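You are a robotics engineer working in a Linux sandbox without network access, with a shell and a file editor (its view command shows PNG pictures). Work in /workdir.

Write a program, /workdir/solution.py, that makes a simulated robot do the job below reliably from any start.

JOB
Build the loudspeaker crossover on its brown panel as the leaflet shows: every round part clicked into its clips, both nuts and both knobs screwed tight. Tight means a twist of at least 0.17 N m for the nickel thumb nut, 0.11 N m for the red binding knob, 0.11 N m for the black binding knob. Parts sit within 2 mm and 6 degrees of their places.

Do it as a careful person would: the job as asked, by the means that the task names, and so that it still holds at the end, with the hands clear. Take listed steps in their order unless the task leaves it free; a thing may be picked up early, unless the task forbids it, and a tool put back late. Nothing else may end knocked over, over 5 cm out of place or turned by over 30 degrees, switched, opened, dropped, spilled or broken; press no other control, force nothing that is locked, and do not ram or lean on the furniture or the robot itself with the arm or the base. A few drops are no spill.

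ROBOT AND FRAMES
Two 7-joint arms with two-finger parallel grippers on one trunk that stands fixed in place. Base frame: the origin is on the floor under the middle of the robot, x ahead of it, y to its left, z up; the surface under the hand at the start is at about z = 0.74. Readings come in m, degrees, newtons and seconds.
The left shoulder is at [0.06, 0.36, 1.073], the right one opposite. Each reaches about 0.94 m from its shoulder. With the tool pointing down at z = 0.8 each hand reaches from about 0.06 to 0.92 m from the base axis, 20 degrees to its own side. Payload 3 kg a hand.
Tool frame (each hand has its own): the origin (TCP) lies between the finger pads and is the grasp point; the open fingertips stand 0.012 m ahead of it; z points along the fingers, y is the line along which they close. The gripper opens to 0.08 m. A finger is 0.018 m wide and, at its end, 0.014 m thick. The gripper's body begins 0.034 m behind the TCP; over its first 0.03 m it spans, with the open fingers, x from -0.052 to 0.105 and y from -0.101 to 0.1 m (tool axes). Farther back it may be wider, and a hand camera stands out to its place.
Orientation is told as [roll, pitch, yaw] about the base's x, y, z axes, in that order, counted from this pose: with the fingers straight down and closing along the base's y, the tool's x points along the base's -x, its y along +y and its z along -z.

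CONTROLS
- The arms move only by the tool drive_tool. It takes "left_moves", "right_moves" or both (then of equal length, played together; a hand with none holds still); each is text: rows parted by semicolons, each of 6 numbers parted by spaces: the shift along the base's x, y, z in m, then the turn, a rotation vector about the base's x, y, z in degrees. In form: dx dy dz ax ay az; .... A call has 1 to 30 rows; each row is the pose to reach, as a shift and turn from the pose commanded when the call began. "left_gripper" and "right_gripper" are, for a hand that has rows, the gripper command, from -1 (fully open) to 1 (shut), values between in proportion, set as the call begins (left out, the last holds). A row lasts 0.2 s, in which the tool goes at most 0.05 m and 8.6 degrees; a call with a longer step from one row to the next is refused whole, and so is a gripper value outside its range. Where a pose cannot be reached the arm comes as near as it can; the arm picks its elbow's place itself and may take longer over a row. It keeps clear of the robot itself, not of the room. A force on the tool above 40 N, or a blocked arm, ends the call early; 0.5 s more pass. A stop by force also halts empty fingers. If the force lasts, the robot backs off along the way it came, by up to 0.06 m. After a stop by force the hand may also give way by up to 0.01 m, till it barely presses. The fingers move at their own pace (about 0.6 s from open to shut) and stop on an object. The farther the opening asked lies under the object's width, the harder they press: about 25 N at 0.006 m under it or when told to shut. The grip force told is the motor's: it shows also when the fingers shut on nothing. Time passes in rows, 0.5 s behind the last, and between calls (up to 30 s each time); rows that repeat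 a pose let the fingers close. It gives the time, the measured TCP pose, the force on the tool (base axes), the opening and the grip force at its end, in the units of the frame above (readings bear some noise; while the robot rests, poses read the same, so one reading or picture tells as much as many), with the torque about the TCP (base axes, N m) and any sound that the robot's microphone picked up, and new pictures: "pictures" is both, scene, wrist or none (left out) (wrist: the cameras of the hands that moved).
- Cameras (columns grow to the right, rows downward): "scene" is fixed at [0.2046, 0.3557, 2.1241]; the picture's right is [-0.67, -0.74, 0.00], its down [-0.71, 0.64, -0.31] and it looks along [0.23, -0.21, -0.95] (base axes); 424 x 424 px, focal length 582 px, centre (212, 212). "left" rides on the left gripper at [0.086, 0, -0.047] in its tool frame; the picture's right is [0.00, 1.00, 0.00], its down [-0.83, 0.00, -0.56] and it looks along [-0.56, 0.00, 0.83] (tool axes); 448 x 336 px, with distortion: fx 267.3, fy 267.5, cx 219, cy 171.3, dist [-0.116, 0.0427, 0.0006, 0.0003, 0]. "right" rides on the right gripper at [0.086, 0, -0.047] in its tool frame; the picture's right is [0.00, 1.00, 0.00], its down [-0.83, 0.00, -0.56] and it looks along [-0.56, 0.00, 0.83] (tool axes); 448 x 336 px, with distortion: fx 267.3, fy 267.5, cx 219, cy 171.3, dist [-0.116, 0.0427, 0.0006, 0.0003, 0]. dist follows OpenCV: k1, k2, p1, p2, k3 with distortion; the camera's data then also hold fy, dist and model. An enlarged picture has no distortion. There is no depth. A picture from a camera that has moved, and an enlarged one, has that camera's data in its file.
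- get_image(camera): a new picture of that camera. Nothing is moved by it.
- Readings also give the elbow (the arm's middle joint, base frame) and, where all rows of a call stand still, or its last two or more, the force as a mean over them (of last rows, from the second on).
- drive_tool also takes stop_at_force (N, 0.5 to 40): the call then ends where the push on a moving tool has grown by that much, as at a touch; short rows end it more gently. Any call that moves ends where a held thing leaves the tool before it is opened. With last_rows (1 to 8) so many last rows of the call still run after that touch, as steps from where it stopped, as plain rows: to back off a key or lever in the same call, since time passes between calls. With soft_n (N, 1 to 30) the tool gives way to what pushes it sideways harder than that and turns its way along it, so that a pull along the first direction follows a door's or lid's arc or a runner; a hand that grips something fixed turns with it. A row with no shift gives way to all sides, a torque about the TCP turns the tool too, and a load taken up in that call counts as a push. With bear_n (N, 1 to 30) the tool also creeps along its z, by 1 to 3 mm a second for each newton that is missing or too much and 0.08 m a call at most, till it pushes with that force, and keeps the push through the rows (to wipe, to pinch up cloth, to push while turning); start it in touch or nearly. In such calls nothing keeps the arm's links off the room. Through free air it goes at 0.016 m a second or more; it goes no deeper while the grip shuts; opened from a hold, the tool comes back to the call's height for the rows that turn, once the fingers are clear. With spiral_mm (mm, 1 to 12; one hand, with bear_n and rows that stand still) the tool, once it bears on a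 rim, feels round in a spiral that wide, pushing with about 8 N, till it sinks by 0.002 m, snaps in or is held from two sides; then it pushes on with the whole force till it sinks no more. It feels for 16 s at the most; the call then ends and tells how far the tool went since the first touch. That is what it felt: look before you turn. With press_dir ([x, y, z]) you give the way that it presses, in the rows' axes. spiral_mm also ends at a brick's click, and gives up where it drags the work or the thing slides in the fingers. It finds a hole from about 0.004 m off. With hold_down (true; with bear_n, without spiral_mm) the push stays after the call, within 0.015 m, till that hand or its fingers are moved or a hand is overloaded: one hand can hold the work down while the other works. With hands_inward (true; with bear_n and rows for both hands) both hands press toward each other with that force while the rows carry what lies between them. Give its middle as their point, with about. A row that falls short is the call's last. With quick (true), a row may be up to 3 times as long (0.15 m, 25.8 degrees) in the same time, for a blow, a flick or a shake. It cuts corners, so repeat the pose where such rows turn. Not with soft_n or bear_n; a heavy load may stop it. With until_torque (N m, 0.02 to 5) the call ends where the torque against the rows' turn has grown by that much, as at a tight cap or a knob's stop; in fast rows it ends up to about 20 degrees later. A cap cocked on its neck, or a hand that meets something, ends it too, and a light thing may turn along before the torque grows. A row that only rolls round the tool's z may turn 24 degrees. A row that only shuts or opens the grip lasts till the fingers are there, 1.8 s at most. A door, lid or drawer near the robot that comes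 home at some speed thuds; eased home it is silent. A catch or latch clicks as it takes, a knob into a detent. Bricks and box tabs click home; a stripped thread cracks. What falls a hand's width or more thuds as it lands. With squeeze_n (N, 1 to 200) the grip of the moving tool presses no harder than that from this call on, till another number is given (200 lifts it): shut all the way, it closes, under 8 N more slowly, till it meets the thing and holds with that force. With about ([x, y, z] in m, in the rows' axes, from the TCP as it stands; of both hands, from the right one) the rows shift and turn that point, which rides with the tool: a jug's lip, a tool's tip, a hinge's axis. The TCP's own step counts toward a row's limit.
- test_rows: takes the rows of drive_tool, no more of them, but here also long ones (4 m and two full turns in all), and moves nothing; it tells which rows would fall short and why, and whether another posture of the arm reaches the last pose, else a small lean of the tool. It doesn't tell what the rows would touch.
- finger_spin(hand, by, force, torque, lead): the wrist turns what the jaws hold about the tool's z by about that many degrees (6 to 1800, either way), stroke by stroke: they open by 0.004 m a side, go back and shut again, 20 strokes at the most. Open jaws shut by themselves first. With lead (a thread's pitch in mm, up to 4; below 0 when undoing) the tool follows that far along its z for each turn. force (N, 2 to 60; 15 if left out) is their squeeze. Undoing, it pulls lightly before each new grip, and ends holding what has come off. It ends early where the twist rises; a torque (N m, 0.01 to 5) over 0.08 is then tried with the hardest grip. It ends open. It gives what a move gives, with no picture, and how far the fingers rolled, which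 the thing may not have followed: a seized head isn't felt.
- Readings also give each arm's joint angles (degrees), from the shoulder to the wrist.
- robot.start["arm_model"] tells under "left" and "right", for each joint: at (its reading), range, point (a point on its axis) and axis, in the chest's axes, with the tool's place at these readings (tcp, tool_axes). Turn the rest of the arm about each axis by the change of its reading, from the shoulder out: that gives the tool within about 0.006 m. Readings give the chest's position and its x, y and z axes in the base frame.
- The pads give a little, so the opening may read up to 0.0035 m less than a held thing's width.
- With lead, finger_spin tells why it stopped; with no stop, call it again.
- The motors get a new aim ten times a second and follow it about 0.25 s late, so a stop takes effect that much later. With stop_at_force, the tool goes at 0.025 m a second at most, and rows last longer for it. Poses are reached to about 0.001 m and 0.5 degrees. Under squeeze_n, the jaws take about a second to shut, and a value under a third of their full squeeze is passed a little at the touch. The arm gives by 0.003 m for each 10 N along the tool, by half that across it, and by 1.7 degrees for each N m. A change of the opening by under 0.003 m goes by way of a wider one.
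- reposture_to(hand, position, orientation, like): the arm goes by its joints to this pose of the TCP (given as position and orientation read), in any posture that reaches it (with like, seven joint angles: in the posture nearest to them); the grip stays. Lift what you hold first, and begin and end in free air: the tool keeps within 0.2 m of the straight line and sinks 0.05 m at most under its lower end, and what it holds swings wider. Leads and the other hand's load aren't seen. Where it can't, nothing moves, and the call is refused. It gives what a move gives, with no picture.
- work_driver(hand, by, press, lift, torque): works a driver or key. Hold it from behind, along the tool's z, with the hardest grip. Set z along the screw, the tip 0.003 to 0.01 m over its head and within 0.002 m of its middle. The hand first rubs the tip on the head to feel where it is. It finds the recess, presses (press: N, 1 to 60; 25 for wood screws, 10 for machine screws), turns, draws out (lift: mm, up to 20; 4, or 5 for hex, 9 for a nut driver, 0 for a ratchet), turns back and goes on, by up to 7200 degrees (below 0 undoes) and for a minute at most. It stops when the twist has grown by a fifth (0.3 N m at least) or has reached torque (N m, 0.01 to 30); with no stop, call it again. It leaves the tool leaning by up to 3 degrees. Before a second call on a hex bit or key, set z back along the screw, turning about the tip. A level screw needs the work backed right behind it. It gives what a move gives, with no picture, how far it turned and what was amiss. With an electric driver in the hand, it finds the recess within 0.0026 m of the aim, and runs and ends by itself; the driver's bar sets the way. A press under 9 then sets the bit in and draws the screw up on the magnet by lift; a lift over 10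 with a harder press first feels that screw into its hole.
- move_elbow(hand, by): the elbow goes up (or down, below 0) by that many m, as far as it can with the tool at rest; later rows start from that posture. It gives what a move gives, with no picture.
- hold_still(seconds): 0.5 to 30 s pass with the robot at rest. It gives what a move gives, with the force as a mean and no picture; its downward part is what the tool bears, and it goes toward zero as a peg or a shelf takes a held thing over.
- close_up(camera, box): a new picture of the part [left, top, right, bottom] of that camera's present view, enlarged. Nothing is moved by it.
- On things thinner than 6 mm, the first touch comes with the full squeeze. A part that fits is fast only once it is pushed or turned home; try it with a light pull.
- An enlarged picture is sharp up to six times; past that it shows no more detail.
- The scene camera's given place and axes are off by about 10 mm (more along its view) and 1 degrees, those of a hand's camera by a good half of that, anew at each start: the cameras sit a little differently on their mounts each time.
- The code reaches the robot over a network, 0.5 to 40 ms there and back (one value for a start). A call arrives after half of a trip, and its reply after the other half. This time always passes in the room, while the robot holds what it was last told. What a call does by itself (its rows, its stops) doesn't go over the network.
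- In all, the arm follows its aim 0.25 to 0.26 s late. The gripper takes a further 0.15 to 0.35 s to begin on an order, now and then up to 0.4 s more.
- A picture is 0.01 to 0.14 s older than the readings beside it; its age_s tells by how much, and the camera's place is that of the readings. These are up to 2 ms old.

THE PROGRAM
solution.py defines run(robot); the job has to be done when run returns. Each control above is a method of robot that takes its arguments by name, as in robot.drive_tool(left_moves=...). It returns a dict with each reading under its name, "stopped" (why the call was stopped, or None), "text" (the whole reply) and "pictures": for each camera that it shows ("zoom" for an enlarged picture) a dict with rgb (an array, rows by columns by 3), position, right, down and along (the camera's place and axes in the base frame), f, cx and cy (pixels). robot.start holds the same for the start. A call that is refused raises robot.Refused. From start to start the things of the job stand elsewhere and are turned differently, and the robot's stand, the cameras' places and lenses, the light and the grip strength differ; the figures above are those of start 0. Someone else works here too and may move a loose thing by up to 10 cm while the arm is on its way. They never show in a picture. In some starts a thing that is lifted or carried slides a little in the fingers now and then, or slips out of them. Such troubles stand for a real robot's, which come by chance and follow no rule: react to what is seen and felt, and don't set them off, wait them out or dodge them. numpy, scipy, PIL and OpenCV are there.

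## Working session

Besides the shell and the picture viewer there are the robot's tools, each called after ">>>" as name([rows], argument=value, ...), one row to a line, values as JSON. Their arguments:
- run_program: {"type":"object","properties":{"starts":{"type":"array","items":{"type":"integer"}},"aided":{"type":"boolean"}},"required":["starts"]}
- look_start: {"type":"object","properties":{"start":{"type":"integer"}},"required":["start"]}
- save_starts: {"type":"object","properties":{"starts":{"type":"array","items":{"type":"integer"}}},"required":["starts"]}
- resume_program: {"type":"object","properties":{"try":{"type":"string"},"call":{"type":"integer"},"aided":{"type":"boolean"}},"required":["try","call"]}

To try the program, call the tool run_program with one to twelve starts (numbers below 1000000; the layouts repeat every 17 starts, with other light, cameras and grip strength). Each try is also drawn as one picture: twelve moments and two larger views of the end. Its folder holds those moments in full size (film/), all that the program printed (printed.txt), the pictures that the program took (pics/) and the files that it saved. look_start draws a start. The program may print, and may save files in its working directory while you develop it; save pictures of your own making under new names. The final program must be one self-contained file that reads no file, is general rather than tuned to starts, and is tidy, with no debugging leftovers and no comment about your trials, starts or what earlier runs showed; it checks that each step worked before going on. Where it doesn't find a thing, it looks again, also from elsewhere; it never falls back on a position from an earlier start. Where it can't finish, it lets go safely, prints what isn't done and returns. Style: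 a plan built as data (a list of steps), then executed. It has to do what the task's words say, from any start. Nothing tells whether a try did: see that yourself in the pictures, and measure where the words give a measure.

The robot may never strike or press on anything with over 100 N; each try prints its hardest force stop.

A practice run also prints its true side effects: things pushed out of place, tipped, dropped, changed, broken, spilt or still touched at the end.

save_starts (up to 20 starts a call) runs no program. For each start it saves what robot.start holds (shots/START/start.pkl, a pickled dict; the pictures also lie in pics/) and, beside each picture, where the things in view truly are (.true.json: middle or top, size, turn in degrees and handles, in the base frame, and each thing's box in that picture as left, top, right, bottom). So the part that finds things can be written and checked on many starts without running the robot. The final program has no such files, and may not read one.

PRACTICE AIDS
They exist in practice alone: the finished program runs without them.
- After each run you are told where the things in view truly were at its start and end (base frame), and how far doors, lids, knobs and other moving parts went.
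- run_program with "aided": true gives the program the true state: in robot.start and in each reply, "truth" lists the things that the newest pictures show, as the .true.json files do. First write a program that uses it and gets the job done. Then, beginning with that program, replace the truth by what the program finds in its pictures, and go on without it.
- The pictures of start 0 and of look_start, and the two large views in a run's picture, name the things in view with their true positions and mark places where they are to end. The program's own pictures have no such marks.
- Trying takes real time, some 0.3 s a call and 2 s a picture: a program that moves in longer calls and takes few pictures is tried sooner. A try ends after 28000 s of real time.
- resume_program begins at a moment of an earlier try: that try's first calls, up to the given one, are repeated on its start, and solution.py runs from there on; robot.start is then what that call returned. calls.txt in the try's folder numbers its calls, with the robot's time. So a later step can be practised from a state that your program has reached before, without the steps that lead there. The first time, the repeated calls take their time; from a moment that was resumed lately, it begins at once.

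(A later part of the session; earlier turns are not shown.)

```bash
cd /workdir; cat src/d_table.py src/e_room.py
```

```text
# ---------------------------------------------------------------- the table and what lies on it

def joined(tiles):
    """One view from enlarged pictures that a camera took from one place."""
    first, focal = tiles[0], 560.0
    spans = np.array([(np.array([[0, 0], tile.size - 1]) - tile.centre) / tile.focal for tile in tiles]) * focal
    low, high = spans[:, 0].min(0), spans[:, 1].max(0)
    size = tuple((high - low).astype(int))
    total, cover = 0, 1e-6
    for tile in tiles:
        gain = focal / tile.focal
        warp = np.c_[np.diag(gain), -tile.centre * gain - low]
        fade = np.outer(*(np.minimum(np.arange(n), np.arange(n)[::-1]).clip(1, 30) - 1 for n in tile.size[::-1]))
        fade = cv2.warpAffine(np.float32(fade), warp, size)[..., None]
        total, cover = total + fade * cv2.warpAffine(tile.rgb, warp, size), cover + fade
    view = copy.copy(first)
    view.rgb, view.size = np.uint8(total / cover), np.array(size)
    view.focal, view.centre = np.array([focal, focal]), -low
    return view, cv2.erode(np.uint8(cover[..., 0] > 0.5), np.ones((9, 9)), borderValue=0) > 0


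def surface(part, spacing=1.0):
    """Points all over a part."""
    corners = part.kind.corners
    along = np.r_[0, np.cumsum(np.linalg.norm(np.diff(corners, axis=0), axis=1))]
    r, h = (np.interp(np.r_[np.arange(0, along[-1], spacing), along], along, corners[:, k]) for k in (0, 1))
    angles = np.arange(0, 2 * np.pi, spacing * MM / part.kind.radius)
    circle = np.c_[np.cos(angles), np.sin(angles)] @ np.linalg.svd(part.axis[None])[2][1:]
    return part.centre + (r[:, None, None] * circle + h[:, None, None] * part.axis).reshape(-1, 3) * MM


def reach_down(kind, axes):
    """How far under its middle a part's lowest point lies."""
    cos = axes[..., 2, None]
    return (kind.corners[:, 0] * np.sqrt(np.maximum(1 - cos ** 2, 0)) - kind.corners[:, 1] * cos).max(-1) * MM


def holder(kind, wall):
    """Points (mm) on the two clips or cradles of a part that lies along y; wall is their thickness beside it."""
    side, end = kind.radius / MM + wall, kind.length / MM / 2
    ahead, left = np.meshgrid(np.linspace(-side, side, math.ceil(2 * side) + 1), np.linspace(end - 7, end + 2.5, 11))
    points = np.c_[ahead.ravel(), left.ravel(), np.zeros(ahead.size)]
    return np.vstack([points, points * [1, -1, 1]])


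def disc(radius):
    return cv2.getStructuringElement(cv2.MORPH_ELLIPSE, (2 * radius + 1, 2 * radius + 1))


def grown(mask, radius):
    return cv2.dilate(np.uint8(mask), disc(radius)) > 0


class Table:
    """A map of the table, from views of it: what is bare, what is tray, and how high the rest may stand."""
    STEP, SHAPE = 2 * MM, (400, 620)

    def __init__(self, panel, sights):
        self.corner = panel[:2] - [0.36, 0.58]
        self.xy = self.corner + np.moveaxis(np.indices(self.SHAPE), 0, -1) * self.STEP
        tints = np.vstack([sight.colour[::8, ::8][sight.valid[::8, ::8]] for sight in sights])
        counts, *_ = np.histogram2d(tints[:, 1], tints[:, 2], np.arange(-1.5, 1.5, 0.06))
        counts[22:28, 22:28] = 0
        peak = np.array(np.unravel_index(counts.argmax(), counts.shape)) * 0.06 - 1.47
        self.tint = np.median(tints[np.linalg.norm(tints[:, 1:] - peak, axis=1) < 0.1], 0)
        self.bare, self.tray, self.seen = np.zeros((3, *self.SHAPE), bool)
        self.take(sights)
        self.top = cv2.fillConvexPoly(np.zeros(self.SHAPE, np.uint8), cv2.convexHull(cv2.findNonZero(
            np.uint8(~grown(~self.bare, 3)))), 1)
        self.top = grown(self.top, 3)
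        self.tray &= self.top & ~self.bare
        self.slope = self.leaflets(panel)
        self.cradles = self.find_cradles(panel)
        self.ground = self.doubt = None

    def take(self, sights):
        """Makes these the views in which parts are looked for."""
        self.sights, self.things = sights, []
        for sight in sights:
            off = sight.colour - self.tint
            bare = (np.linalg.norm(off[..., 1:], axis=2) < 0.11) & (np.abs(off[..., 0] + 0.15) < 0.65)
            bare = cv2.morphologyEx(np.uint8(bare), cv2.MORPH_OPEN, disc(3))
            plain = ~grown(np.linalg.norm(sight.edges, axis=2) > 0.4, 3) & (bare == 0)
            plain &= np.linalg.norm(sight.colour[..., 1:], axis=2) < 0.2
            count, patches = cv2.connectedComponents(cv2.morphologyEx(np.uint8(plain), cv2.MORPH_OPEN, disc(4)))
            areas = np.bincount(self.laid(sight, np.uint16(patches), TRAY_Z).ravel(), minlength=count) * self.STEP ** 2
            tray = (patches > 0) & (areas[patches] > 0.0045)
            self.bare |= self.laid(sight, bare, TABLE_Z) > 0
            self.tray |= self.laid(sight, np.uint8(tray), TRAY_Z) > 0
            self.seen |= self.laid(sight, np.ones_like(bare), TABLE_Z) > 0
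            self.things.append((bare == 0) & ~grown(tray, 4))

    def laid(self, sight, image, z):
        """An image of that view laid on the map at a height; zero where the view doesn't reach."""
        square = np.float32([[0, 0], [0, 1], [1, 1], [1, 0]]) * 20
        near = sight.view.on_plane(sight.view.sight(sight.view.size / 2), z)[0]
        square += np.float32((near[:2] - self.corner)[::-1] / self.STEP)
        pixels = sight.view.pixel(np.c_[self.corner + square[:, ::-1] * self.STEP, np.full(4, z)])
        warp = cv2.getPerspectiveTransform(square, np.float32(pixels))
        ahead = (self.xy - sight.view.place[:2]) @ sight.view.axes[:2, 2] > (sight.view.place[2] - z) * sight.view.axes[2, 2]
        return ahead * cv2.warpPerspective(image * sight.valid, warp, self.SHAPE[::-1],
                                           flags=cv2.INTER_NEAREST | cv2.WARP_INVERSE_MAP)

    def cells(self, points):
        at = np.rint((points[..., :2] - self.corner) / self.STEP).astype(int)
        return at[..., 0].clip(0, self.SHAPE[0] - 1), at[..., 1].clip(0, self.SHAPE[1] - 1)

    def leaflets(self, panel):
        """The height of what leans behind the work: it rises from where the bare table is last seen."""
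        x = self.xy[..., 0]
        foot = np.where(grown(~grown(~self.bare, 1), 1), x, 0).max(0) + self.STEP
        hidden = (foot > panel[0] + 0.1) & (foot < np.where(self.seen, x, 0).max(0) - 0.008)
        foot = grey_closing(np.where(hidden, foot, x.max() + 0.01), 35)
        return np.where(x >= foot, np.minimum(TABLE_Z + 0.004 + LEAFLET_SLOPE * (x - foot), TABLE_Z + LEAFLET_HEIGHT), 0)

    def find_cradles(self, panel):
        """The heights of the cradles on the tray to the left of the panel, once its outline is laid on the map."""
        walls = np.vstack([holder(kind, 3.5) + [*spot, 1.7 * kind.radius / MM + 0.5] for kind, spot in CRADLES])
        sketch = np.zeros((341, 341), np.float32)
        for margin, weight in ((8, -1), (0, 1)):
            ahead, left = np.array(TRAY_SIZE) // 2 + margin
            sketch[170 - ahead:171 + ahead, 170 - left:171 + left] = weight
        sketch[tuple(np.int32(walls[:, :2].round() + 170).T)] = -6
        sketch, shown, best = cv2.GaussianBlur(sketch, (0, 0), 1.5), np.float32(self.tray) - self.bare, (-np.inf,)
        for yaw in range(-30, 31):
            warp = cv2.getRotationMatrix2D((170, 170), yaw, MM / self.STEP) - [[0, 0, 85], [0, 0, 85]]
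            scores = cv2.filter2D(shown, -1, cv2.warpAffine(sketch, warp, (171, 171)), borderType=cv2.BORDER_CONSTANT)
            _, score, _, at = cv2.minMaxLoc(scores, np.uint8(self.xy[..., 1] > panel[1] + 0.1))
            best = max(best, (score, *self.xy[at[::-1]], TRAY_Z, math.radians(yaw)))
        log('tray', round(best[0]), np.round(np.array(best[1:3]) - panel[:2], 3), round(math.degrees(best[4])))  #DEV
        return self.raised(np.zeros(self.SHAPE), panel_to_base(np.array(best[1:]), walls))

    def raised(self, heights, points):
        heights = heights.copy()
        np.maximum.at(heights, self.cells(points), points[:, 2])
        return heights

    def on_panel(self, panel, margin=0):
        local = base_to_panel(panel, np.dstack([self.xy, np.zeros(self.SHAPE)]))
        return (np.abs(local[..., :2]) < np.array(PANEL_SIZE[:2]) / 2 + margin).all(-1)

    def with_panel(self, panel):
        """The heights of the ground with the panel, its clips and its posts."""
        post = np.mgrid[-2:3, -2:3, :1].reshape(3, -1).T
        fittings = [holder(step.kind, 2.5) + [*step.spot, step.base + 2 * step.kind.radius / MM] if step.kind.rod else
                    post + [*step.spot, POST_HEIGHTS[step.spot]] for step in PLAN]
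        return self.raised(np.where(self.on_panel(panel), np.maximum(self.ground, PANEL_Z), self.ground),
                           panel_to_base(panel, np.vstack(fittings)))

    def level(self, panel, parts):
        """Works out the ground's height, and where there may be something on it besides these parts and the panel."""
        other = np.zeros(self.SHAPE, bool)
        for sight in self.sights:
            shown = np.ones(sight.valid.shape, np.uint8)
            for part in parts:
                pixels = sight.view.pixel(surface(part, 3.0))
                if sight.view.shows(pixels).any():
                    cv2.fillConvexPoly(shown, cv2.convexHull(np.int32(pixels.round())), 0)
            shown = cv2.erode(shown, disc(7))
            other |= (self.laid(sight, shown, TABLE_Z) > 0) & (self.laid(sight, shown, TRAY_Z) > 0)
        near_parts = grown(self.with_parts(np.zeros(self.SHAPE), parts) > 0, 10)
        known = self.bare | self.tray
        nearest = tuple(distance_transform_edt(~known, return_distances=False, return_indices=True))
        tray = (self.tray[nearest] | (grown(self.tray, 3) & ~known)) & ~self.on_panel(panel, 2)
        self.ground = np.max([np.where(tray, TRAY_Z, TABLE_Z), self.slope, self.cradles], 0)
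        rims = grown(self.bare, 4) & grown(self.tray, 4)
        self.doubt = ~(known | rims | (near_parts & ~other) | self.on_panel(panel, 6) | grown(self.cradles > 0, 6))

    def with_parts(self, heights, parts):
        return self.raised(heights, np.vstack([np.zeros((0, 3))] + [surface(part) for part in parts]))

    def sights_on(self, point, count=3):
        """The nearest views that show a point well."""
        def shows(sight):
            pixels = sight.view.pixel(point + 0.018 * np.array([[1, 0, 0], [-1, 0, 0], [0, 1, 0], [0, -1, 0]]))
            return sight.view.shows(pixels).all() and sight.valid[tuple(np.int32(pixels).T[::-1])].all()

        best = sorted(filter(shows, self.sights), key=lambda sight: np.linalg.norm(sight.view.place - point))
        return [sight.near(point, 0.065) for sight in best[:count]]

    def leads(self, kind, allowed):
        """Places where something stands that has a part's colour, the likeliest first."""
        mean, stray = COLOURS[kind.colour]
        alike = [1 / (1 + cv2.transform(((sight.colour - np.float32(mean)) / np.float32(stray)) ** 2,
                                        np.ones((1, 3))) ** 2 / 9) * things + np.float32(1e-6)
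                 for sight, things in zip(self.sights, self.things)]
        top = 1.7 * kind.radius if kind.rod else kind.length
        score = 0
        for z in (TABLE_Z + top, TRAY_Z + top):
            maps = np.array([self.laid(sight, image, z) for sight, image in zip(self.sights, alike)])
            score = np.maximum(score, maps.sum(0) / np.maximum((maps > 0).sum(0), 1))
        score = cv2.GaussianBlur(np.float32(score * allowed), (0, 0), 0.4 * kind.radius / self.STEP)
        for _ in range(110):
            _, best, _, at = cv2.minMaxLoc(score)
            if best < 0.14:
                break
            yield self.xy[at[::-1]]
            cv2.circle(score, at, round(max(0.012, 0.35 * kind.length, 0.8 * kind.radius) / self.STEP), 0, -1)

    def resting(self, kind):
        """A penalty on poses that reach into the table or a leaflet, or hang in the air."""
        def penalty(centres, axes):
            at = self.cells(centres)
            foot = centres[:, 2] - reach_down(kind, axes) - TABLE_Z
            odd = ~self.top[at] | (self.slope[at] > TABLE_Z + 0.01)
            steep = kind.rod * np.clip(np.abs(axes[:, 2]) - 0.35, 0, 0.5)
            return 30 * np.maximum(-foot - 0.001, 0) + 10 * np.maximum(foot - 0.028, 0) + 0.2 * odd + 0.4 * steep
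        return penalty

    def search(self, kind, allowed, count):
        """The best finds of a kind of part among the allowed cells."""
        penalty, finds = self.resting(kind), []
        for spot in self.leads(kind, allowed):
            sights = self.sights_on(np.r_[spot, TRAY_Z])[:2]
            finds += guesses(kind, spot, sights, penalty) if sights else []
        for keep, shift, tilt, finest in ((8 * count + 14, 3.0, 15, 1.2), (2 * count + 3, 1.5, 6, 0.5)):
            finds = [(part, self.sights_on(part.centre)) for part in best_apart(finds, keep)]
            finds = [refine(part, sights, shift, tilt, finest, penalty, count=100) for part, sights in finds if sights]
        finds = [(part, self.sights_on(part.centre)) for part in finds]
        finds = [(likeliest([part], sights, 0.5, penalty), len(sights)) for part, sights in finds if sights]
        return [replace(part, match=part.match - 0.12 * (views == 1)) for part, views in finds]

    def find_parts(self, panel, wanted, known, phantoms, expected=()):
        """Finds loose parts, as many of each kind as wanted tells: first round the panel, then on it and far off.
        Phantoms are earlier finds that a closer look did not bear out; expected are those that may still hold."""
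        parts, finds = [], []
        for part in expected:
            sights = self.sights_on(part.centre)
            found = refine(part, sights, 1.0, 3, 0.5, self.resting(part.kind)) if sights else part
            finds.append(replace(found, match=found.match + 0.04))
        free = self.top & (self.slope < TABLE_Z + 0.012) & (self.with_parts(np.zeros(self.SHAPE), known) == 0)
        usual = ~self.on_panel(panel, 2) & (np.abs(self.xy[..., 1] - panel[1]) < 0.4)
        for area, handicap, least in ((usual, 0, LIKELY), (grown(~usual, 5), 0.08, LEAST)):
            for kind, count in wanted.items():
                missing = count - sum(part.kind is kind for part in parts)
                for part in self.search(kind, free & area, missing) if missing > 0 else []:
                    refuted = sum(ghost.kind is kind and np.linalg.norm(ghost.centre - part.centre) < 0.008
                                  for ghost in phantoms)
                    finds.append(replace(part, match=part.match - handicap - 0.12 * refuted))
            for part in sorted(finds, key=lambda part: -part.match):
                if part.match > least and sum(other.kind is part.kind for other in parts) < wanted[part.kind]:
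                    parts += [] if any(overlap(part, other) for other in parts + known) else [part]
        return parts


def best_apart(finds, count):
    """The best finds, leaving out those that repeat a better one."""
    kept = []
    for part in sorted(finds, key=lambda part: -part.match):
        if not any(np.linalg.norm(part.centre - other.centre) < 0.003 and abs(part.axis @ other.axis) > 0.97
                   for other in kept):
            kept.append(part)
    return kept[:count]


def inside(part, points):
    along = (points - part.centre) @ part.axis
    out = np.linalg.norm(points - part.centre - along[:, None] * part.axis, axis=1)
    return (np.abs(along) < part.kind.length / 2) & (out < part.kind.radius)


def overlap(part, other):
    return any(inside(b, a.centre + 0.7 * (surface(a, 4.0) - a.centre)).mean() > 0.15
               for a, b in ((part, other), (other, part)))


def guesses(kind, spot, sights, penalty, scatter=5.0, count=500):
    """The likeliest poses of a part near a spot: one lying, one at any lean and, unless it is a rod, one standing."""
    chance, finds = np.random.default_rng(1), []
    for spread in [(1, 1, 0), (1, 1, 0.25)] if kind.rod else [(1, 1, 0), (1, 1, 1.5), (0, 0, 1)]:
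        axes = chance.normal(size=(count, 3)) * spread
        axes /= np.linalg.norm(axes, axis=1, keepdims=True)
        foot = chance.choice([TABLE_Z, TRAY_Z, TRAY_Z + (0.004 if kind.rod else 0.008)], count, p=[0.5, 0.35, 0.15])
        centres = np.c_[spot + chance.normal(size=(count, 2)) * scatter * MM, foot + reach_down(kind, axes)]
        scores = likeness(kind, centres, axes, sights, 2.0) - penalty(centres, axes)
        finds.append(Part(kind, centres[scores.argmax()], axes[scores.argmax()], scores.max()))
    return finds


def likeliest(parts, sights, finest, penalty):
    """The best of some poses of a part. One with a top and a foot is also tried the other way up."""
    best = max(parts, key=lambda part: part.match)
    if not best.kind.sided:
        return best
    parts = best_apart([part for part in parts if part.match > best.match - 0.12], 3)
    parts += [refine(Part(part.kind, 2 * part.waist() - part.centre, -part.axis), sights, 1.5, 8, finest, penalty)
              for part in parts]
    return max(parts, key=lambda part: part.match + 0.25 * np.mean([end_pattern(part, sight) for sight in sights]))


def close_fit(part, sights, penalty):
    """The pose of a part as close views show it, searched more widely where it isn't plainly as expected. Its match is
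    that of the view which agrees least."""
    tries = [refine(part, sights, 1.5, 4)]
    if tries[0].match < SURE + 0.15 * part.kind.sided:
        wide = [part] + guesses(part.kind, part.centre[:2], sights, penalty, 8.0, 1500)
        tries += [refine(refine(guess, sights, 4, 15, 1.0, penalty), sights, 1.5, 5) for guess in wide]
    best = max(tries, key=lambda part: part.match)
    if best.match < SURE + 0.15 * part.kind.sided and not part.kind.rod:
        turned = [replace(best, axis=unit(revolved(1, rise, t))) for rise in (-1, 0, 1) for t in np.arange(10) * np.pi / 5]
        turned = best_apart([refine(guess, sights, 3, 15, 0.6, penalty, count=100) for guess in turned], 4)
        tries += [refine(guess, sights, 1.5, 5) for guess in turned]
    found = likeliest(tries, sights, 0.25, None)
    return replace(found, match=min(likeness(found.kind, found.centre[None], found.axis[None], [sight], 0.5)[0]
                                    for sight in sights))


def follow_panel(views, panel, mount, covers, yaws):
    """The panel's place as views from one point show its print, and the number of points of the print that agree.
    Covers are the parts that may hide some of it, yaws the turns from its last place that are tried."""
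    points = panel_to_base(panel, LINE_POINTS)
    rays = views[0].place - points
    ways = (points[:, None] + (rays / rays[:, 2:])[:, None] * np.arange(0.5, 90, 2)[:, None] * MM).reshape(-1, 3)
    hidden = np.zeros(len(points), bool)
    for part in covers:
        hidden |= inside(part, ways).reshape(len(points), -1).any(1)

    def fit(start, bonus):
        state = prior = np.r_[start, mount]
        slack = np.r_[0.002, 0.002, 0.0004, 0.003, 1e-7 * np.ones(6)]
        for width in (2.5, 1.5, 1):
            lines = [find_lines(view, state[:4], width) for view in views]
            lines = [(which[~hidden[which]], sight[~hidden[which]]) for which, sight in lines]
            state, misses = fit_lines(views, lines, prior, slack, state, 0.2 * width)
        return np.r_[state[:2], panel[2], state[3]], bonus * (misses < 0.3).sum()

    turned = [panel + [0, 0, 0, math.radians(yaw)] for yaw in yaws]
    fits = [fit(panel, 1.1)] + [fit(start + line_shift(views, start, 14), 1.0) for start in turned]
    return max(fits, key=lambda fit: fit[1])


# ---------------------------------------------------------------- choosing poses for the hand

# Points on the hand in mm of the tool frame; a finger's y counts outward from its pad.
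FINGER = MM * np.array([(x, y, 12.5) for x in np.linspace(-9, 9, 5) for y in np.linspace(0, 14, 5)] +
                       [(x, y, z) for x in (-9, 0, 9) for y, z in ((0, 3), (14, 3), (0, -6), (14, -6), (19, -10), (26, -16))])
BODY = MM * np.array([(x, y, -34 if abs(y) < 80 else -41) for x in (-15, 15) for y in np.linspace(-101, 101, 17)] +
                     [(x, y, -43 - max(x - 45, 0) / 4) for x in np.linspace(-52, 105, 14) for y in (-22, 0, 22)] +
                     [revolved(r, z, t) for r, z in ((50, -75), (60, -150)) for t in np.arange(12) * np.pi / 6])
FINGERTIP = 0.0125
TILTS = np.arange(-35, 56, 5.0)


def fingers(openings):
    one = FINGER + np.multiply.outer(openings, LEFT / 2)[..., None, :]
    return np.concatenate([one, one * [1, -1, 1]], -2)


class Room:
    """How high things stand on the table: known things spread to the sides by a little (tight) and by more (loose),
    things that may be there (doubtful), and all of them together (highest)."""

    def __init__(self, table, heights):
        self.cells = table.cells
        self.tight, self.loose = (cv2.dilate(np.float32(heights), disc(radius)) for radius in (1, 3))
        self.doubtful = np.float32(table.doubt * (TABLE_Z + UNKNOWN_HEIGHT))
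        self.highest = np.maximum(self.loose, cv2.dilate(self.doubtful, disc(3)))

    def sunk(self, heights, places, axes, points):
        """How deep points of the tool frame lie in these heights, at each of many poses."""
        spots = places[:, None] + points @ axes.swapaxes(1, 2)
        return heights[self.cells(spots)] - spots[..., 2]

    def crowding(self, places, axes, openings):
        """A cost on poses at which the hand touches things or comes near them."""
        points = fingers(openings)
        tight = np.clip(self.sunk(self.tight, places, axes, points) / MM + 1.4, 0, 4)
        loose = np.clip(self.sunk(self.loose, places, axes, points) / MM, 0, 4)
        doubtful = self.sunk(self.doubtful, places, axes, points) > 0.01
        body = np.maximum(self.sunk(self.highest, places, axes, BODY).max(1) / MM + 7, 0)
        return 15 * tight.mean(1) + tight.max(1) + 1.5 * loose.mean(1) + 12 * doubtful.mean(1) + body ** 2 / 2


@dataclass(eq=False)
class Pose:
    arm: Arm
    place: np.ndarray
    axes: np.ndarray
    opening: float
    cost: float

    def back(self, by):
        return self.place - by * self.axes[:, 2]


def tilted(axes, degrees):
    """Tool axes turned about the line along which the fingers close."""
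    return axes @ Rotation.from_rotvec(np.multiply.outer(degrees, LEFT), degrees=True).as_matrix()


def skew(kind, axes):
    """The tilt of the hand that makes a part lie or stand as on the panel, from the part's axis in the tool frame."""
    x, z = axes[..., 0], axes[..., 2]
    angle = np.degrees(np.arctan2(z, x) if kind.rod else np.arctan2(x, -z))
    return np.where(np.abs(axes[..., 1]) > 0.7, 0, angle if kind.sided else wrap(2 * angle) / 2)


def rest_cost(kind, off):
    """A cost on letting a part go that many degrees off its right attitude: it drops back, or stays on its side."""
    off = np.abs(wrap(off) if kind.sided else wrap(2 * off) / 2)
    return np.minimum((off / 7) ** 2, 18 + ((off - 90) / 7) ** 2)


def lean_cost(axes):
    return (np.degrees(np.arccos(np.clip(-axes[..., 2, 2], -1, 1))) / 22) ** 2


def grips(part):
    """Ways to take a part: the tool's axes, the part's width between the pads and a shift along the tool's x."""
    kind, ways = part.kind, []
    level = unit(np.cross(part.axis, UP) + 1e-6 * LEFT)
    lines = [(turn(part.axis, angle) @ level, 2 * kind.radius) for angle in range(0, 360, 10)]
    lines += [(sign * part.axis, kind.length) for sign in (-1, 1) if kind.rod]
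    for line, width in lines:
        if abs(line[2]) < 0.6:
            down = unit(line[2] * line - UP)
            upright = np.c_[np.cross(line, down), line, down]
            square = np.clip(-skew(kind, upright.T @ part.axis), TILTS[0], TILTS[-1])
            for tilt in [square, *TILTS[1::2]]:
                shifts = range(-16, 17, 4) if kind.rod and width < kind.length else (-7, -4, -2, 0, 2, 4, 7)
                axes = tilted(upright, tilt)
                ways += [(axes, width, shift * MM) for shift in shifts]
    return (np.array(column) for column in zip(*ways))


def best_grasp(room, arms, part, seats, step, bias):
    """The best pose in which to take a part, minding what comes after. Seats tells for each arm what it costs to fit
    the part; bias adds the caller's own costs."""
    kind = part.kind
    axes, widths, shifts = grips(part)
    held = part.axis @ axes
    off = skew(kind, held)
    staged = 12 + (rest_cost(kind, off[:, None] - TILTS[1:-1]) + np.abs(TILTS[1:-1]) / 20).min(1)
    square = (np.abs(off) < SQUARE[step.action] - 2) & (np.abs(held[:, 1]) < 0.7)
    direct = np.where(square & (np.abs(shifts) < (0.005 if kind.rod else 0.0025)), 0.4 * np.abs(off), BARRED)
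    awkward = lean_cost(axes) + (200 if kind.rod else 500) * np.abs(shifts)
    options = []
    for bite in np.unique(np.maximum(kind.bite - np.array([0, 0.7, 1.4, 2.5, 4, 5, 6.5]) * MM, MM)):
        places = part.waist() + (bite - FINGERTIP) * axes[..., 2] - shifts[:, None] * axes[..., 0]
        closed = room.crowding(places, axes, widths + 0.003) + room.crowding(places - 0.02 * axes[..., 2], axes, widths + 0.012)
        for play, tax in ((0.014, 0), (0.008, 1.5)):
            costs = closed + room.crowding(places, axes, widths + play) + tax + 0.008 / bite + awkward
            for arm in arms:
                total = costs + arm.strain(places, axes) + np.minimum(direct + seats[arm], staged) + bias(arm, places, axes)
                i = total.argmin()
                options.append(Pose(arm, places[i], axes[i], widths[i] + play, total[i]))
    return min(options, key=lambda pose: pose.cost)


def best_seat(room, arm, held, seat, inertia=0.2):
    """The best pose of the tool that brings a held part (given in the tool frame) to its seat; inertia is the cost of
    turning the hand from where it is."""
    kind = held.kind
    along = math.degrees(math.atan2(seat.axis[1], seat.axis[0]))
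    yaws = [along, along + 180] if kind.rod else np.arange(-180, 180, 15)
    axes = tilted(np.array([attitude(yaw=yaw) for yaw in yaws]), skew(kind, held.axis))
    places, openings = seat.centre - axes @ held.centre, np.full(len(axes), 2 * kind.radius + 0.006)
    costs = room.crowding(places + 0.003 * UP, axes, openings) + arm.strain(places, axes) + 0.6 * (1 + axes[:, 0, 0])
    i = (costs + inertia * np.linalg.norm(axes - arm.axes, axis=(1, 2))).argmin()
    return Pose(arm, places[i], axes[i], openings[i], costs[i])


def best_rest(room, arms, arm, held, panel):
    """The best pose of the tool in which to set a held part down on the free table before the panel."""
    kind = held.kind
    off = skew(kind, held.axis)
    tilts = np.r_[np.clip(off, TILTS[0], TILTS[-1]), TILTS]
    axes = np.concatenate([tilted(attitude(yaw=yaw), tilts) for yaw in range(-180, 180, 30)])
    lying = axes @ held.axis
    wrong = np.tile(rest_cost(kind, off - tilts) * (abs(held.axis[1]) < 0.7), 12) + 4 * lying[:, 0] ** 2
    openings, options = np.full(len(axes), arm.width + 0.008), []
    ring = 0.05 * np.array([revolved(r, 0, t) for r in (0, 0.4, 0.7, 1) for t in np.arange(16) * np.pi / 8])
    for ahead, left in np.mgrid[-130:-261:-30, -180:181:30].reshape(2, -1).T:
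        spot = panel_to_base(panel, [ahead, left, -PANEL_SIZE[2]])
        taken = np.mean(room.highest[room.cells(spot + ring)] > TABLE_Z + 0.002)
        if taken < 0.3:
            places = spot + np.outer(reach_down(kind, lying), UP) - axes @ held.centre
            costs = wrong + room.crowding(places + 0.002 * UP, axes, openings) + arm.strain(places, axes) + 0.5 * lean_cost(axes)
            costs += 200 * taken + sum(100 * max(0.05 - other.slack(spot, TOOL_DOWN), 0) for other in arms) - ahead / 100
            i = costs.argmin()
            options.append(Pose(arm, places[i], axes[i], openings[i], costs[i]))
    if not options:
        raise Trouble('there is no free place on the table')
    return min(options, key=lambda pose: pose.cost)
```

```bash
cd /workdir; sed -n 1,260p src/f_bench.py
```

```text
# ---------------------------------------------------------------- the work

class Bench:
    """What the robot knows of the work, and the ways in which it looks at it and handles it."""

    def __init__(self, robot):
        self.sounds = []
        self.arms = [Arm(robot, side, self.sounds) for side in ('left', 'right')]
        self.panel = self.table = self.held = None
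        self.loose, self.phantoms, self.done, self.tried = [], [], [], []
        self.chance = np.random.default_rng(0)

    def fitted(self):
        return [step.seated(self.panel) for step in self.done]

    def room(self, without=None):
        parts = [part for part in self.loose + self.fitted() if part is not without]
        return Room(self.table, self.table.with_parts(self.table.with_panel(self.panel), parts))

    def carried(self):
        return self.held.out_of(self.arm.place, self.arm.axes)

    def holds(self):
        """Whether the fingers stand as far apart as the held part is wide."""
        kind = self.held.kind
        return -0.0045 < self.arm.width - (kind.length if abs(self.held.axis[1]) > 0.7 else 2 * kind.radius) < 0.002

    # ------------------------------------------------------------ getting about

    def travel(self, place, axes, opening=None):
        """Takes the working hand to a pose: straight if the way is free, else over what is in the way."""
        arm, top = self.arm, -np.inf
        brisk = self.held is None and np.linalg.norm(np.r_[place - arm.place, turn_between(arm.axes, axes) * MM]) > 0.08
        if self.table:
            room, poses = self.room(), arm.way(place, axes, 0.004, 3)
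            points = np.vstack([BODY, fingers(arm.width), fingers(opening or arm.width)] +
                               ([surface(self.held, 4.0)] if self.held else []))
            lack = room.sunk(room.highest, poses[:, :3], np.array([leaning(pose) for pose in poses]), points).max(1)
            lack += 0.025 if brisk else 0.008
            top = (poses[:, 2] + lack).max() if lack.max() > 0 else top
        if top > arm.place[2]:
            arm.move(np.r_[arm.place[:2], top])
        arm.move(np.r_[place[:2], max(top, place[2])], axes, brisk, opening=opening)
        if top > place[2]:
            arm.move(place, axes)

    def park(self):
        self.travel(PARKED * np.array([1, self.arm.outward, 1]), TOOL_DOWN)

    def use(self, arm):
        if arm is not self.arm:
            self.park()
            self.arm = arm

    # ------------------------------------------------------------ finding things

    def spot_panel(self):
        """The panel's rough place, from high above."""
        for ahead, outward in ((0.42, 0.08), (0.5, 0.2), (0.4, -0.05), (0.35, 0.3)):
            self.travel(np.array([ahead, outward * self.arm.outward, 1.05]), TOOL_DOWN)
            match, panel, _ = spot_panel(self.arm.picture())
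            log('spot', round(match, 2), panel)  #DEV
            if match > 0.5:
                return panel
        raise Trouble('the panel is not to be seen')

    def get_bearings(self):
        """Finds the panel, calibrates each camera on it, and maps the table."""
        self.arm, sights = self.arms[1], []
        for arm in self.arms:
            self.use(arm)
            for attempt in range(3):
                found = calibrate(arm, self.spot_panel() if attempt or self.panel is None else self.panel)
                if found is not None:
                    break
            else:
                raise Trouble('the %s camera cannot be calibrated on the panel' % arm.side)
            self.panel = found
            sights += self.overlook(self.panel, SURVEY_VIEWS)
        self.map_table(sights)

    def overlook(self, middle, stations):
        """Wide views from stations round a place."""
        arm, sights = self.arm, []
        for ahead, outward, yaw in stations:
            axes = attitude(yaw=yaw)
            place = [min(middle[0] + ahead, self.panel[0] + 0.185), middle[1] + arm.outward * outward, SURVEY_Z]
            self.travel(arm.within_reach(np.array(place), axes), axes)
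            sights.append(arm.sight())
        return sights

    def map_table(self, sights):
        self.table = Table(self.panel, sights)
        wanted = Counter(step.kind for step in PLAN if step not in self.done)
        self.loose = self.table.find_parts(self.panel, wanted, self.fitted(), self.phantoms, self.loose)
        self.table.level(self.panel, self.loose + self.fitted())
        log('found', len(self.loose), 'of', sum(wanted.values()), [(p.kind.name[:9], round(p.match, 2)) for p in self.loose if p.match < 0.62])  #DEV
        keep('map', self, sights)  #DEV

    def survey(self):
        """Looks over the whole table anew."""
        sights, middle = [], self.panel[:2] + self.chance.uniform(-0.02, 0.02, 2)
        for arm in sorted(self.arms, key=lambda arm: arm is not self.arm):
            self.use(arm)
            sights += self.overlook(middle, SURVEY_VIEWS)
        self.map_table(sights)

    def search_near(self, kind, place):
        """Looks for one part round the place where it last was."""
        self.table.take(self.overlook(place, SEARCH_VIEWS))
        finds = self.table.find_parts(self.panel, {kind: 1}, self.loose + self.fitted(), self.phantoms)
        log('search', kind.name, place, finds and (finds[0].centre, finds[0].axis, finds[0].match))  #DEV
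        self.loose += [part for part in finds if np.linalg.norm(part.centre - place) < 0.25]

    def read_print(self, yaws=(0,)):
        tiles, covers = self.arm.tiles(), self.fitted() + ([self.carried()] if self.held else [])
        panel, count = follow_panel(tiles, self.panel, self.arm.mount, covers, yaws)
        log('track', round(count), ((panel - self.panel) * 1000).round(1), true_panel(panel))  #DEV
        return panel, count

    def track_panel(self):
        """Takes the panel's place anew from the print near the hand; tells whether it was seen about where it was."""
        panel, count = self.read_print()
        steady = count >= 25 and np.linalg.norm((panel - self.panel)[:2]) + 0.1 * abs(panel[3] - self.panel[3]) < 0.0025
        self.panel = panel if steady else self.panel
        return steady

    def find_panel(self):
        """Finds the panel again from farther off."""
        for anew in (False, True):
            self.panel = self.spot_panel() if anew else self.panel
            self.travel(self.arm.facing(self.panel[:3], 0.2, TOOL_DOWN), TOOL_DOWN)
            panel, count = self.read_print((0, -1.5, 1.5, -3, 3, -5, 5))
            if count >= 60:
                self.panel = panel
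                return
        raise Trouble('the print on the panel is not to be seen')

    def look_at(self, part, pose):
        """The part as two close views show it; the hand ends just short of a pose in which it would hold it."""
        arm, sights = self.arm, []
        size = math.hypot(part.kind.radius, part.kind.length / 2)
        room, near = self.room(part), pose.back(0.03 + max(part.kind.length / 2 * abs(part.axis[2]), part.kind.radius))
        sides = near - 0.025 * pose.axes[:, 2] + np.outer([-0.045, 0.045], pose.axes[:, 1])
        axes = np.array([pose.axes] * 2)
        costs = room.crowding(sides, axes, np.full(2, pose.opening)) + arm.strain(sides, axes)
        aside = sides[(costs + np.linalg.norm(sides - arm.place, axis=1)).argmin()]
        aside[2] += max(room.sunk(room.highest, aside[None], axes[:1], BODY).max() + 0.01, 0)
        for place in (arm.within_reach(aside, pose.axes), near):
            self.travel(place, pose.axes, pose.opening)
            sights.append(Sight(arm.zoom_on(part.centre, size + 0.02), arm.white))
        found = close_fit(part, sights, self.table.resting(part.kind))
        log('look', part.kind.name, round(found.match, 2), 'moved', ((found.centre - part.centre) * 1000).round(1), found.axis.round(2), true_error(found))  #DEV
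        keep('look', found, sights)  #DEV
        return found

    def check_hold(self):
        """Sees how the part lies between the fingers now."""
        arm, kind = self.arm, self.held.kind
        if not self.holds():
            raise Trouble('the %s has slipped in the fingers' % kind.name)
        sights = [Sight(arm.zoom(IN_HAND_BOX), arm.white)]
        expected = self.carried()

        def penalty(centres, axes):
            away = np.linalg.norm(centres - expected.centre, axis=1) / MM
            slant = np.degrees(np.arccos(np.clip(axes @ expected.axis, -1, 1)))
            return np.minimum(0.004 * away ** 2, 0.012 * away) + 0.003 * slant

        found = refine(expected, sights, (1.5, 0.4, 1.5), (1, 5, 1), 0.15, penalty, arm.axes)
        if found.match < SURE:
            wide = refine(expected, sights, (6, 0.4, 4), (1, 25, 1), 0.6, penalty, arm.axes, count=400)
            found = max(found, refine(wide, sights, (1.5, 0.4, 1.5), (1, 5, 1), 0.15, penalty, arm.axes), key=lambda part: part.match)
        held = found.into(arm.place, arm.axes)
        log('hold', round(found.match, 2), (held.centre * 1000).round(1), 'skew', skew(kind, held.axis).round(1), 'was', (self.held.centre * 1000).round(1), 'w', arm.width, true_error(found))  #DEV
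        keep('hold', found, sights)  #DEV
        if found.match > LEAST:
            self.held = held

    # ------------------------------------------------------------ handling things

    def plan_grasp(self, part, step, near=None):
        room, seat = self.room(part), step.seated(self.panel)
        usual = [Part(part.kind, depth * UP, AHEAD if part.kind.rod else -UP) for depth in (0.006, 0.011)]
        seats = {arm: min(best_seat(room, arm, held, seat).cost for held in usual) for arm in self.arms}

        def bias(arm, places, axes):
            costs = 0.7 * (arm is not self.arm) + 0.1 * np.linalg.norm(axes - arm.axes, axis=(1, 2))
            for pose in self.tried:
                closing = axes[..., 1] @ pose.axes[:, 1]
                alike = (closing * (axes[..., 2] @ pose.axes[:, 2])) ** 12
                costs = costs + (7 + 2 * closing) * alike * np.exp(-(np.linalg.norm(places - pose.place, axis=1) / 0.007) ** 2)
            if near:
                costs = costs + 3 * np.minimum(np.linalg.norm(axes - near.axes, axis=(1, 2)) + (arm is not near.arm), 1)
            return costs

        return best_grasp(room, self.arms, part, seats, step, bias)

    def choose(self, step):
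        """The loose part for a step, and a way to take it; looks for it if none is known."""
        for phantoms in (self.phantoms, []):
            if not any(part.kind is step.kind for part in self.loose):
                self.phantoms = phantoms
                self.survey()
        options = [(part, self.plan_grasp(part, step)) for part in self.loose if part.kind is step.kind]
        if not options:
            raise Trouble('the %s is nowhere to be seen' % step.kind.name)
        seat = step.seated(self.panel).centre
        return min(options, key=lambda o: o[1].cost + 20 * np.linalg.norm(o[0].centre - seat))

    def take(self, step):
        """Shuts the fingers on the part for a step."""
        part, grasp = self.choose(step)
        for _ in range(3):
            log('grasp', grasp.arm.side, 'cost', round(grasp.cost, 1), grasp.place, np.round(lean_and_yaw(grasp.axes)[0]), np.round(lean_and_yaw(grasp.axes)[1]), 'held', (part.into(grasp.place, grasp.axes).centre * 1000).round(1))  #DEV
            if grasp.cost >= BARRED:
                raise Trouble('the %s is out of reach' % step.kind.name)
            self.use(grasp.arm)
            found = self.look_at(part, grasp)
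            self.loose.remove(part)
            if found.match < LEAST + 0.07 * step.kind.rod or any(overlap(found, other) for other in self.fitted()):
                self.phantoms.append(part)
                self.tried.append(grasp)
                self.search_near(step.kind, part.centre)
                raise Trouble('the %s is not where it was seen' % step.kind.name)
            part, before = at_rest(found), grasp
            self.loose.append(part)
            grasp = self.plan_grasp(part, step, before)
            if grasp.arm is before.arm and np.linalg.norm(turn_between(grasp.axes, before.axes)) < 25:
                break
        self.use(grasp.arm)
        arm, along = self.arm, grasp.axes[:, 2]
        clear = ((grasp.place - surface(part, 3.0)) @ along).max() + FINGERTIP + 0.004
        self.tried.append(grasp)
        self.travel(grasp.back(clear + 0.012), grasp.axes, grasp.opening)
        arm.settle(grasp.back(clear), grasp.axes, 0.0008)
        met = arm.creep(grasp.place, grasp.axes, along, 0.009, 0.002, 5)
        held = part.into(arm.place, arm.axes)
        log('down', met, (arm.axes.T @ (arm.place - grasp.place) * 1000).round(1), arm.force)  #DEV
        if met and held.waist()[2] > FINGERTIP - 0.0005:
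            raise Trouble('the fingers met something beside the %s' % step.kind.name)
        if met:
            arm.shift(-0.0007 * along)
        arm.grip(0, squeeze_n=SQUEEZE)
        self.loose.remove(part)
        self.held = squared(part.into(arm.place, arm.axes))
        if not self.holds():
            width = arm.width
            self.let_go(grasp.opening)
            raise Trouble('the fingers shut to %.0f mm, not on the %s' % (width / MM, step.kind.name))

    def lift(self):
        arm = self.arm
        on_post = any(np.linalg.norm(base_to_panel(self.panel, self.carried().centre)[:2] - post) < 3 for post in POST_HEIGHTS)
        arm.shift(0.012 * unit(UP - arm.axes[:, 2]), pace=0.004, stop_at_force=4 if on_post else 10)
        if arm.reply['stopped'] and self.holds():
            raise Trouble('the %s is caught on something' % self.let_go().kind.name)
```

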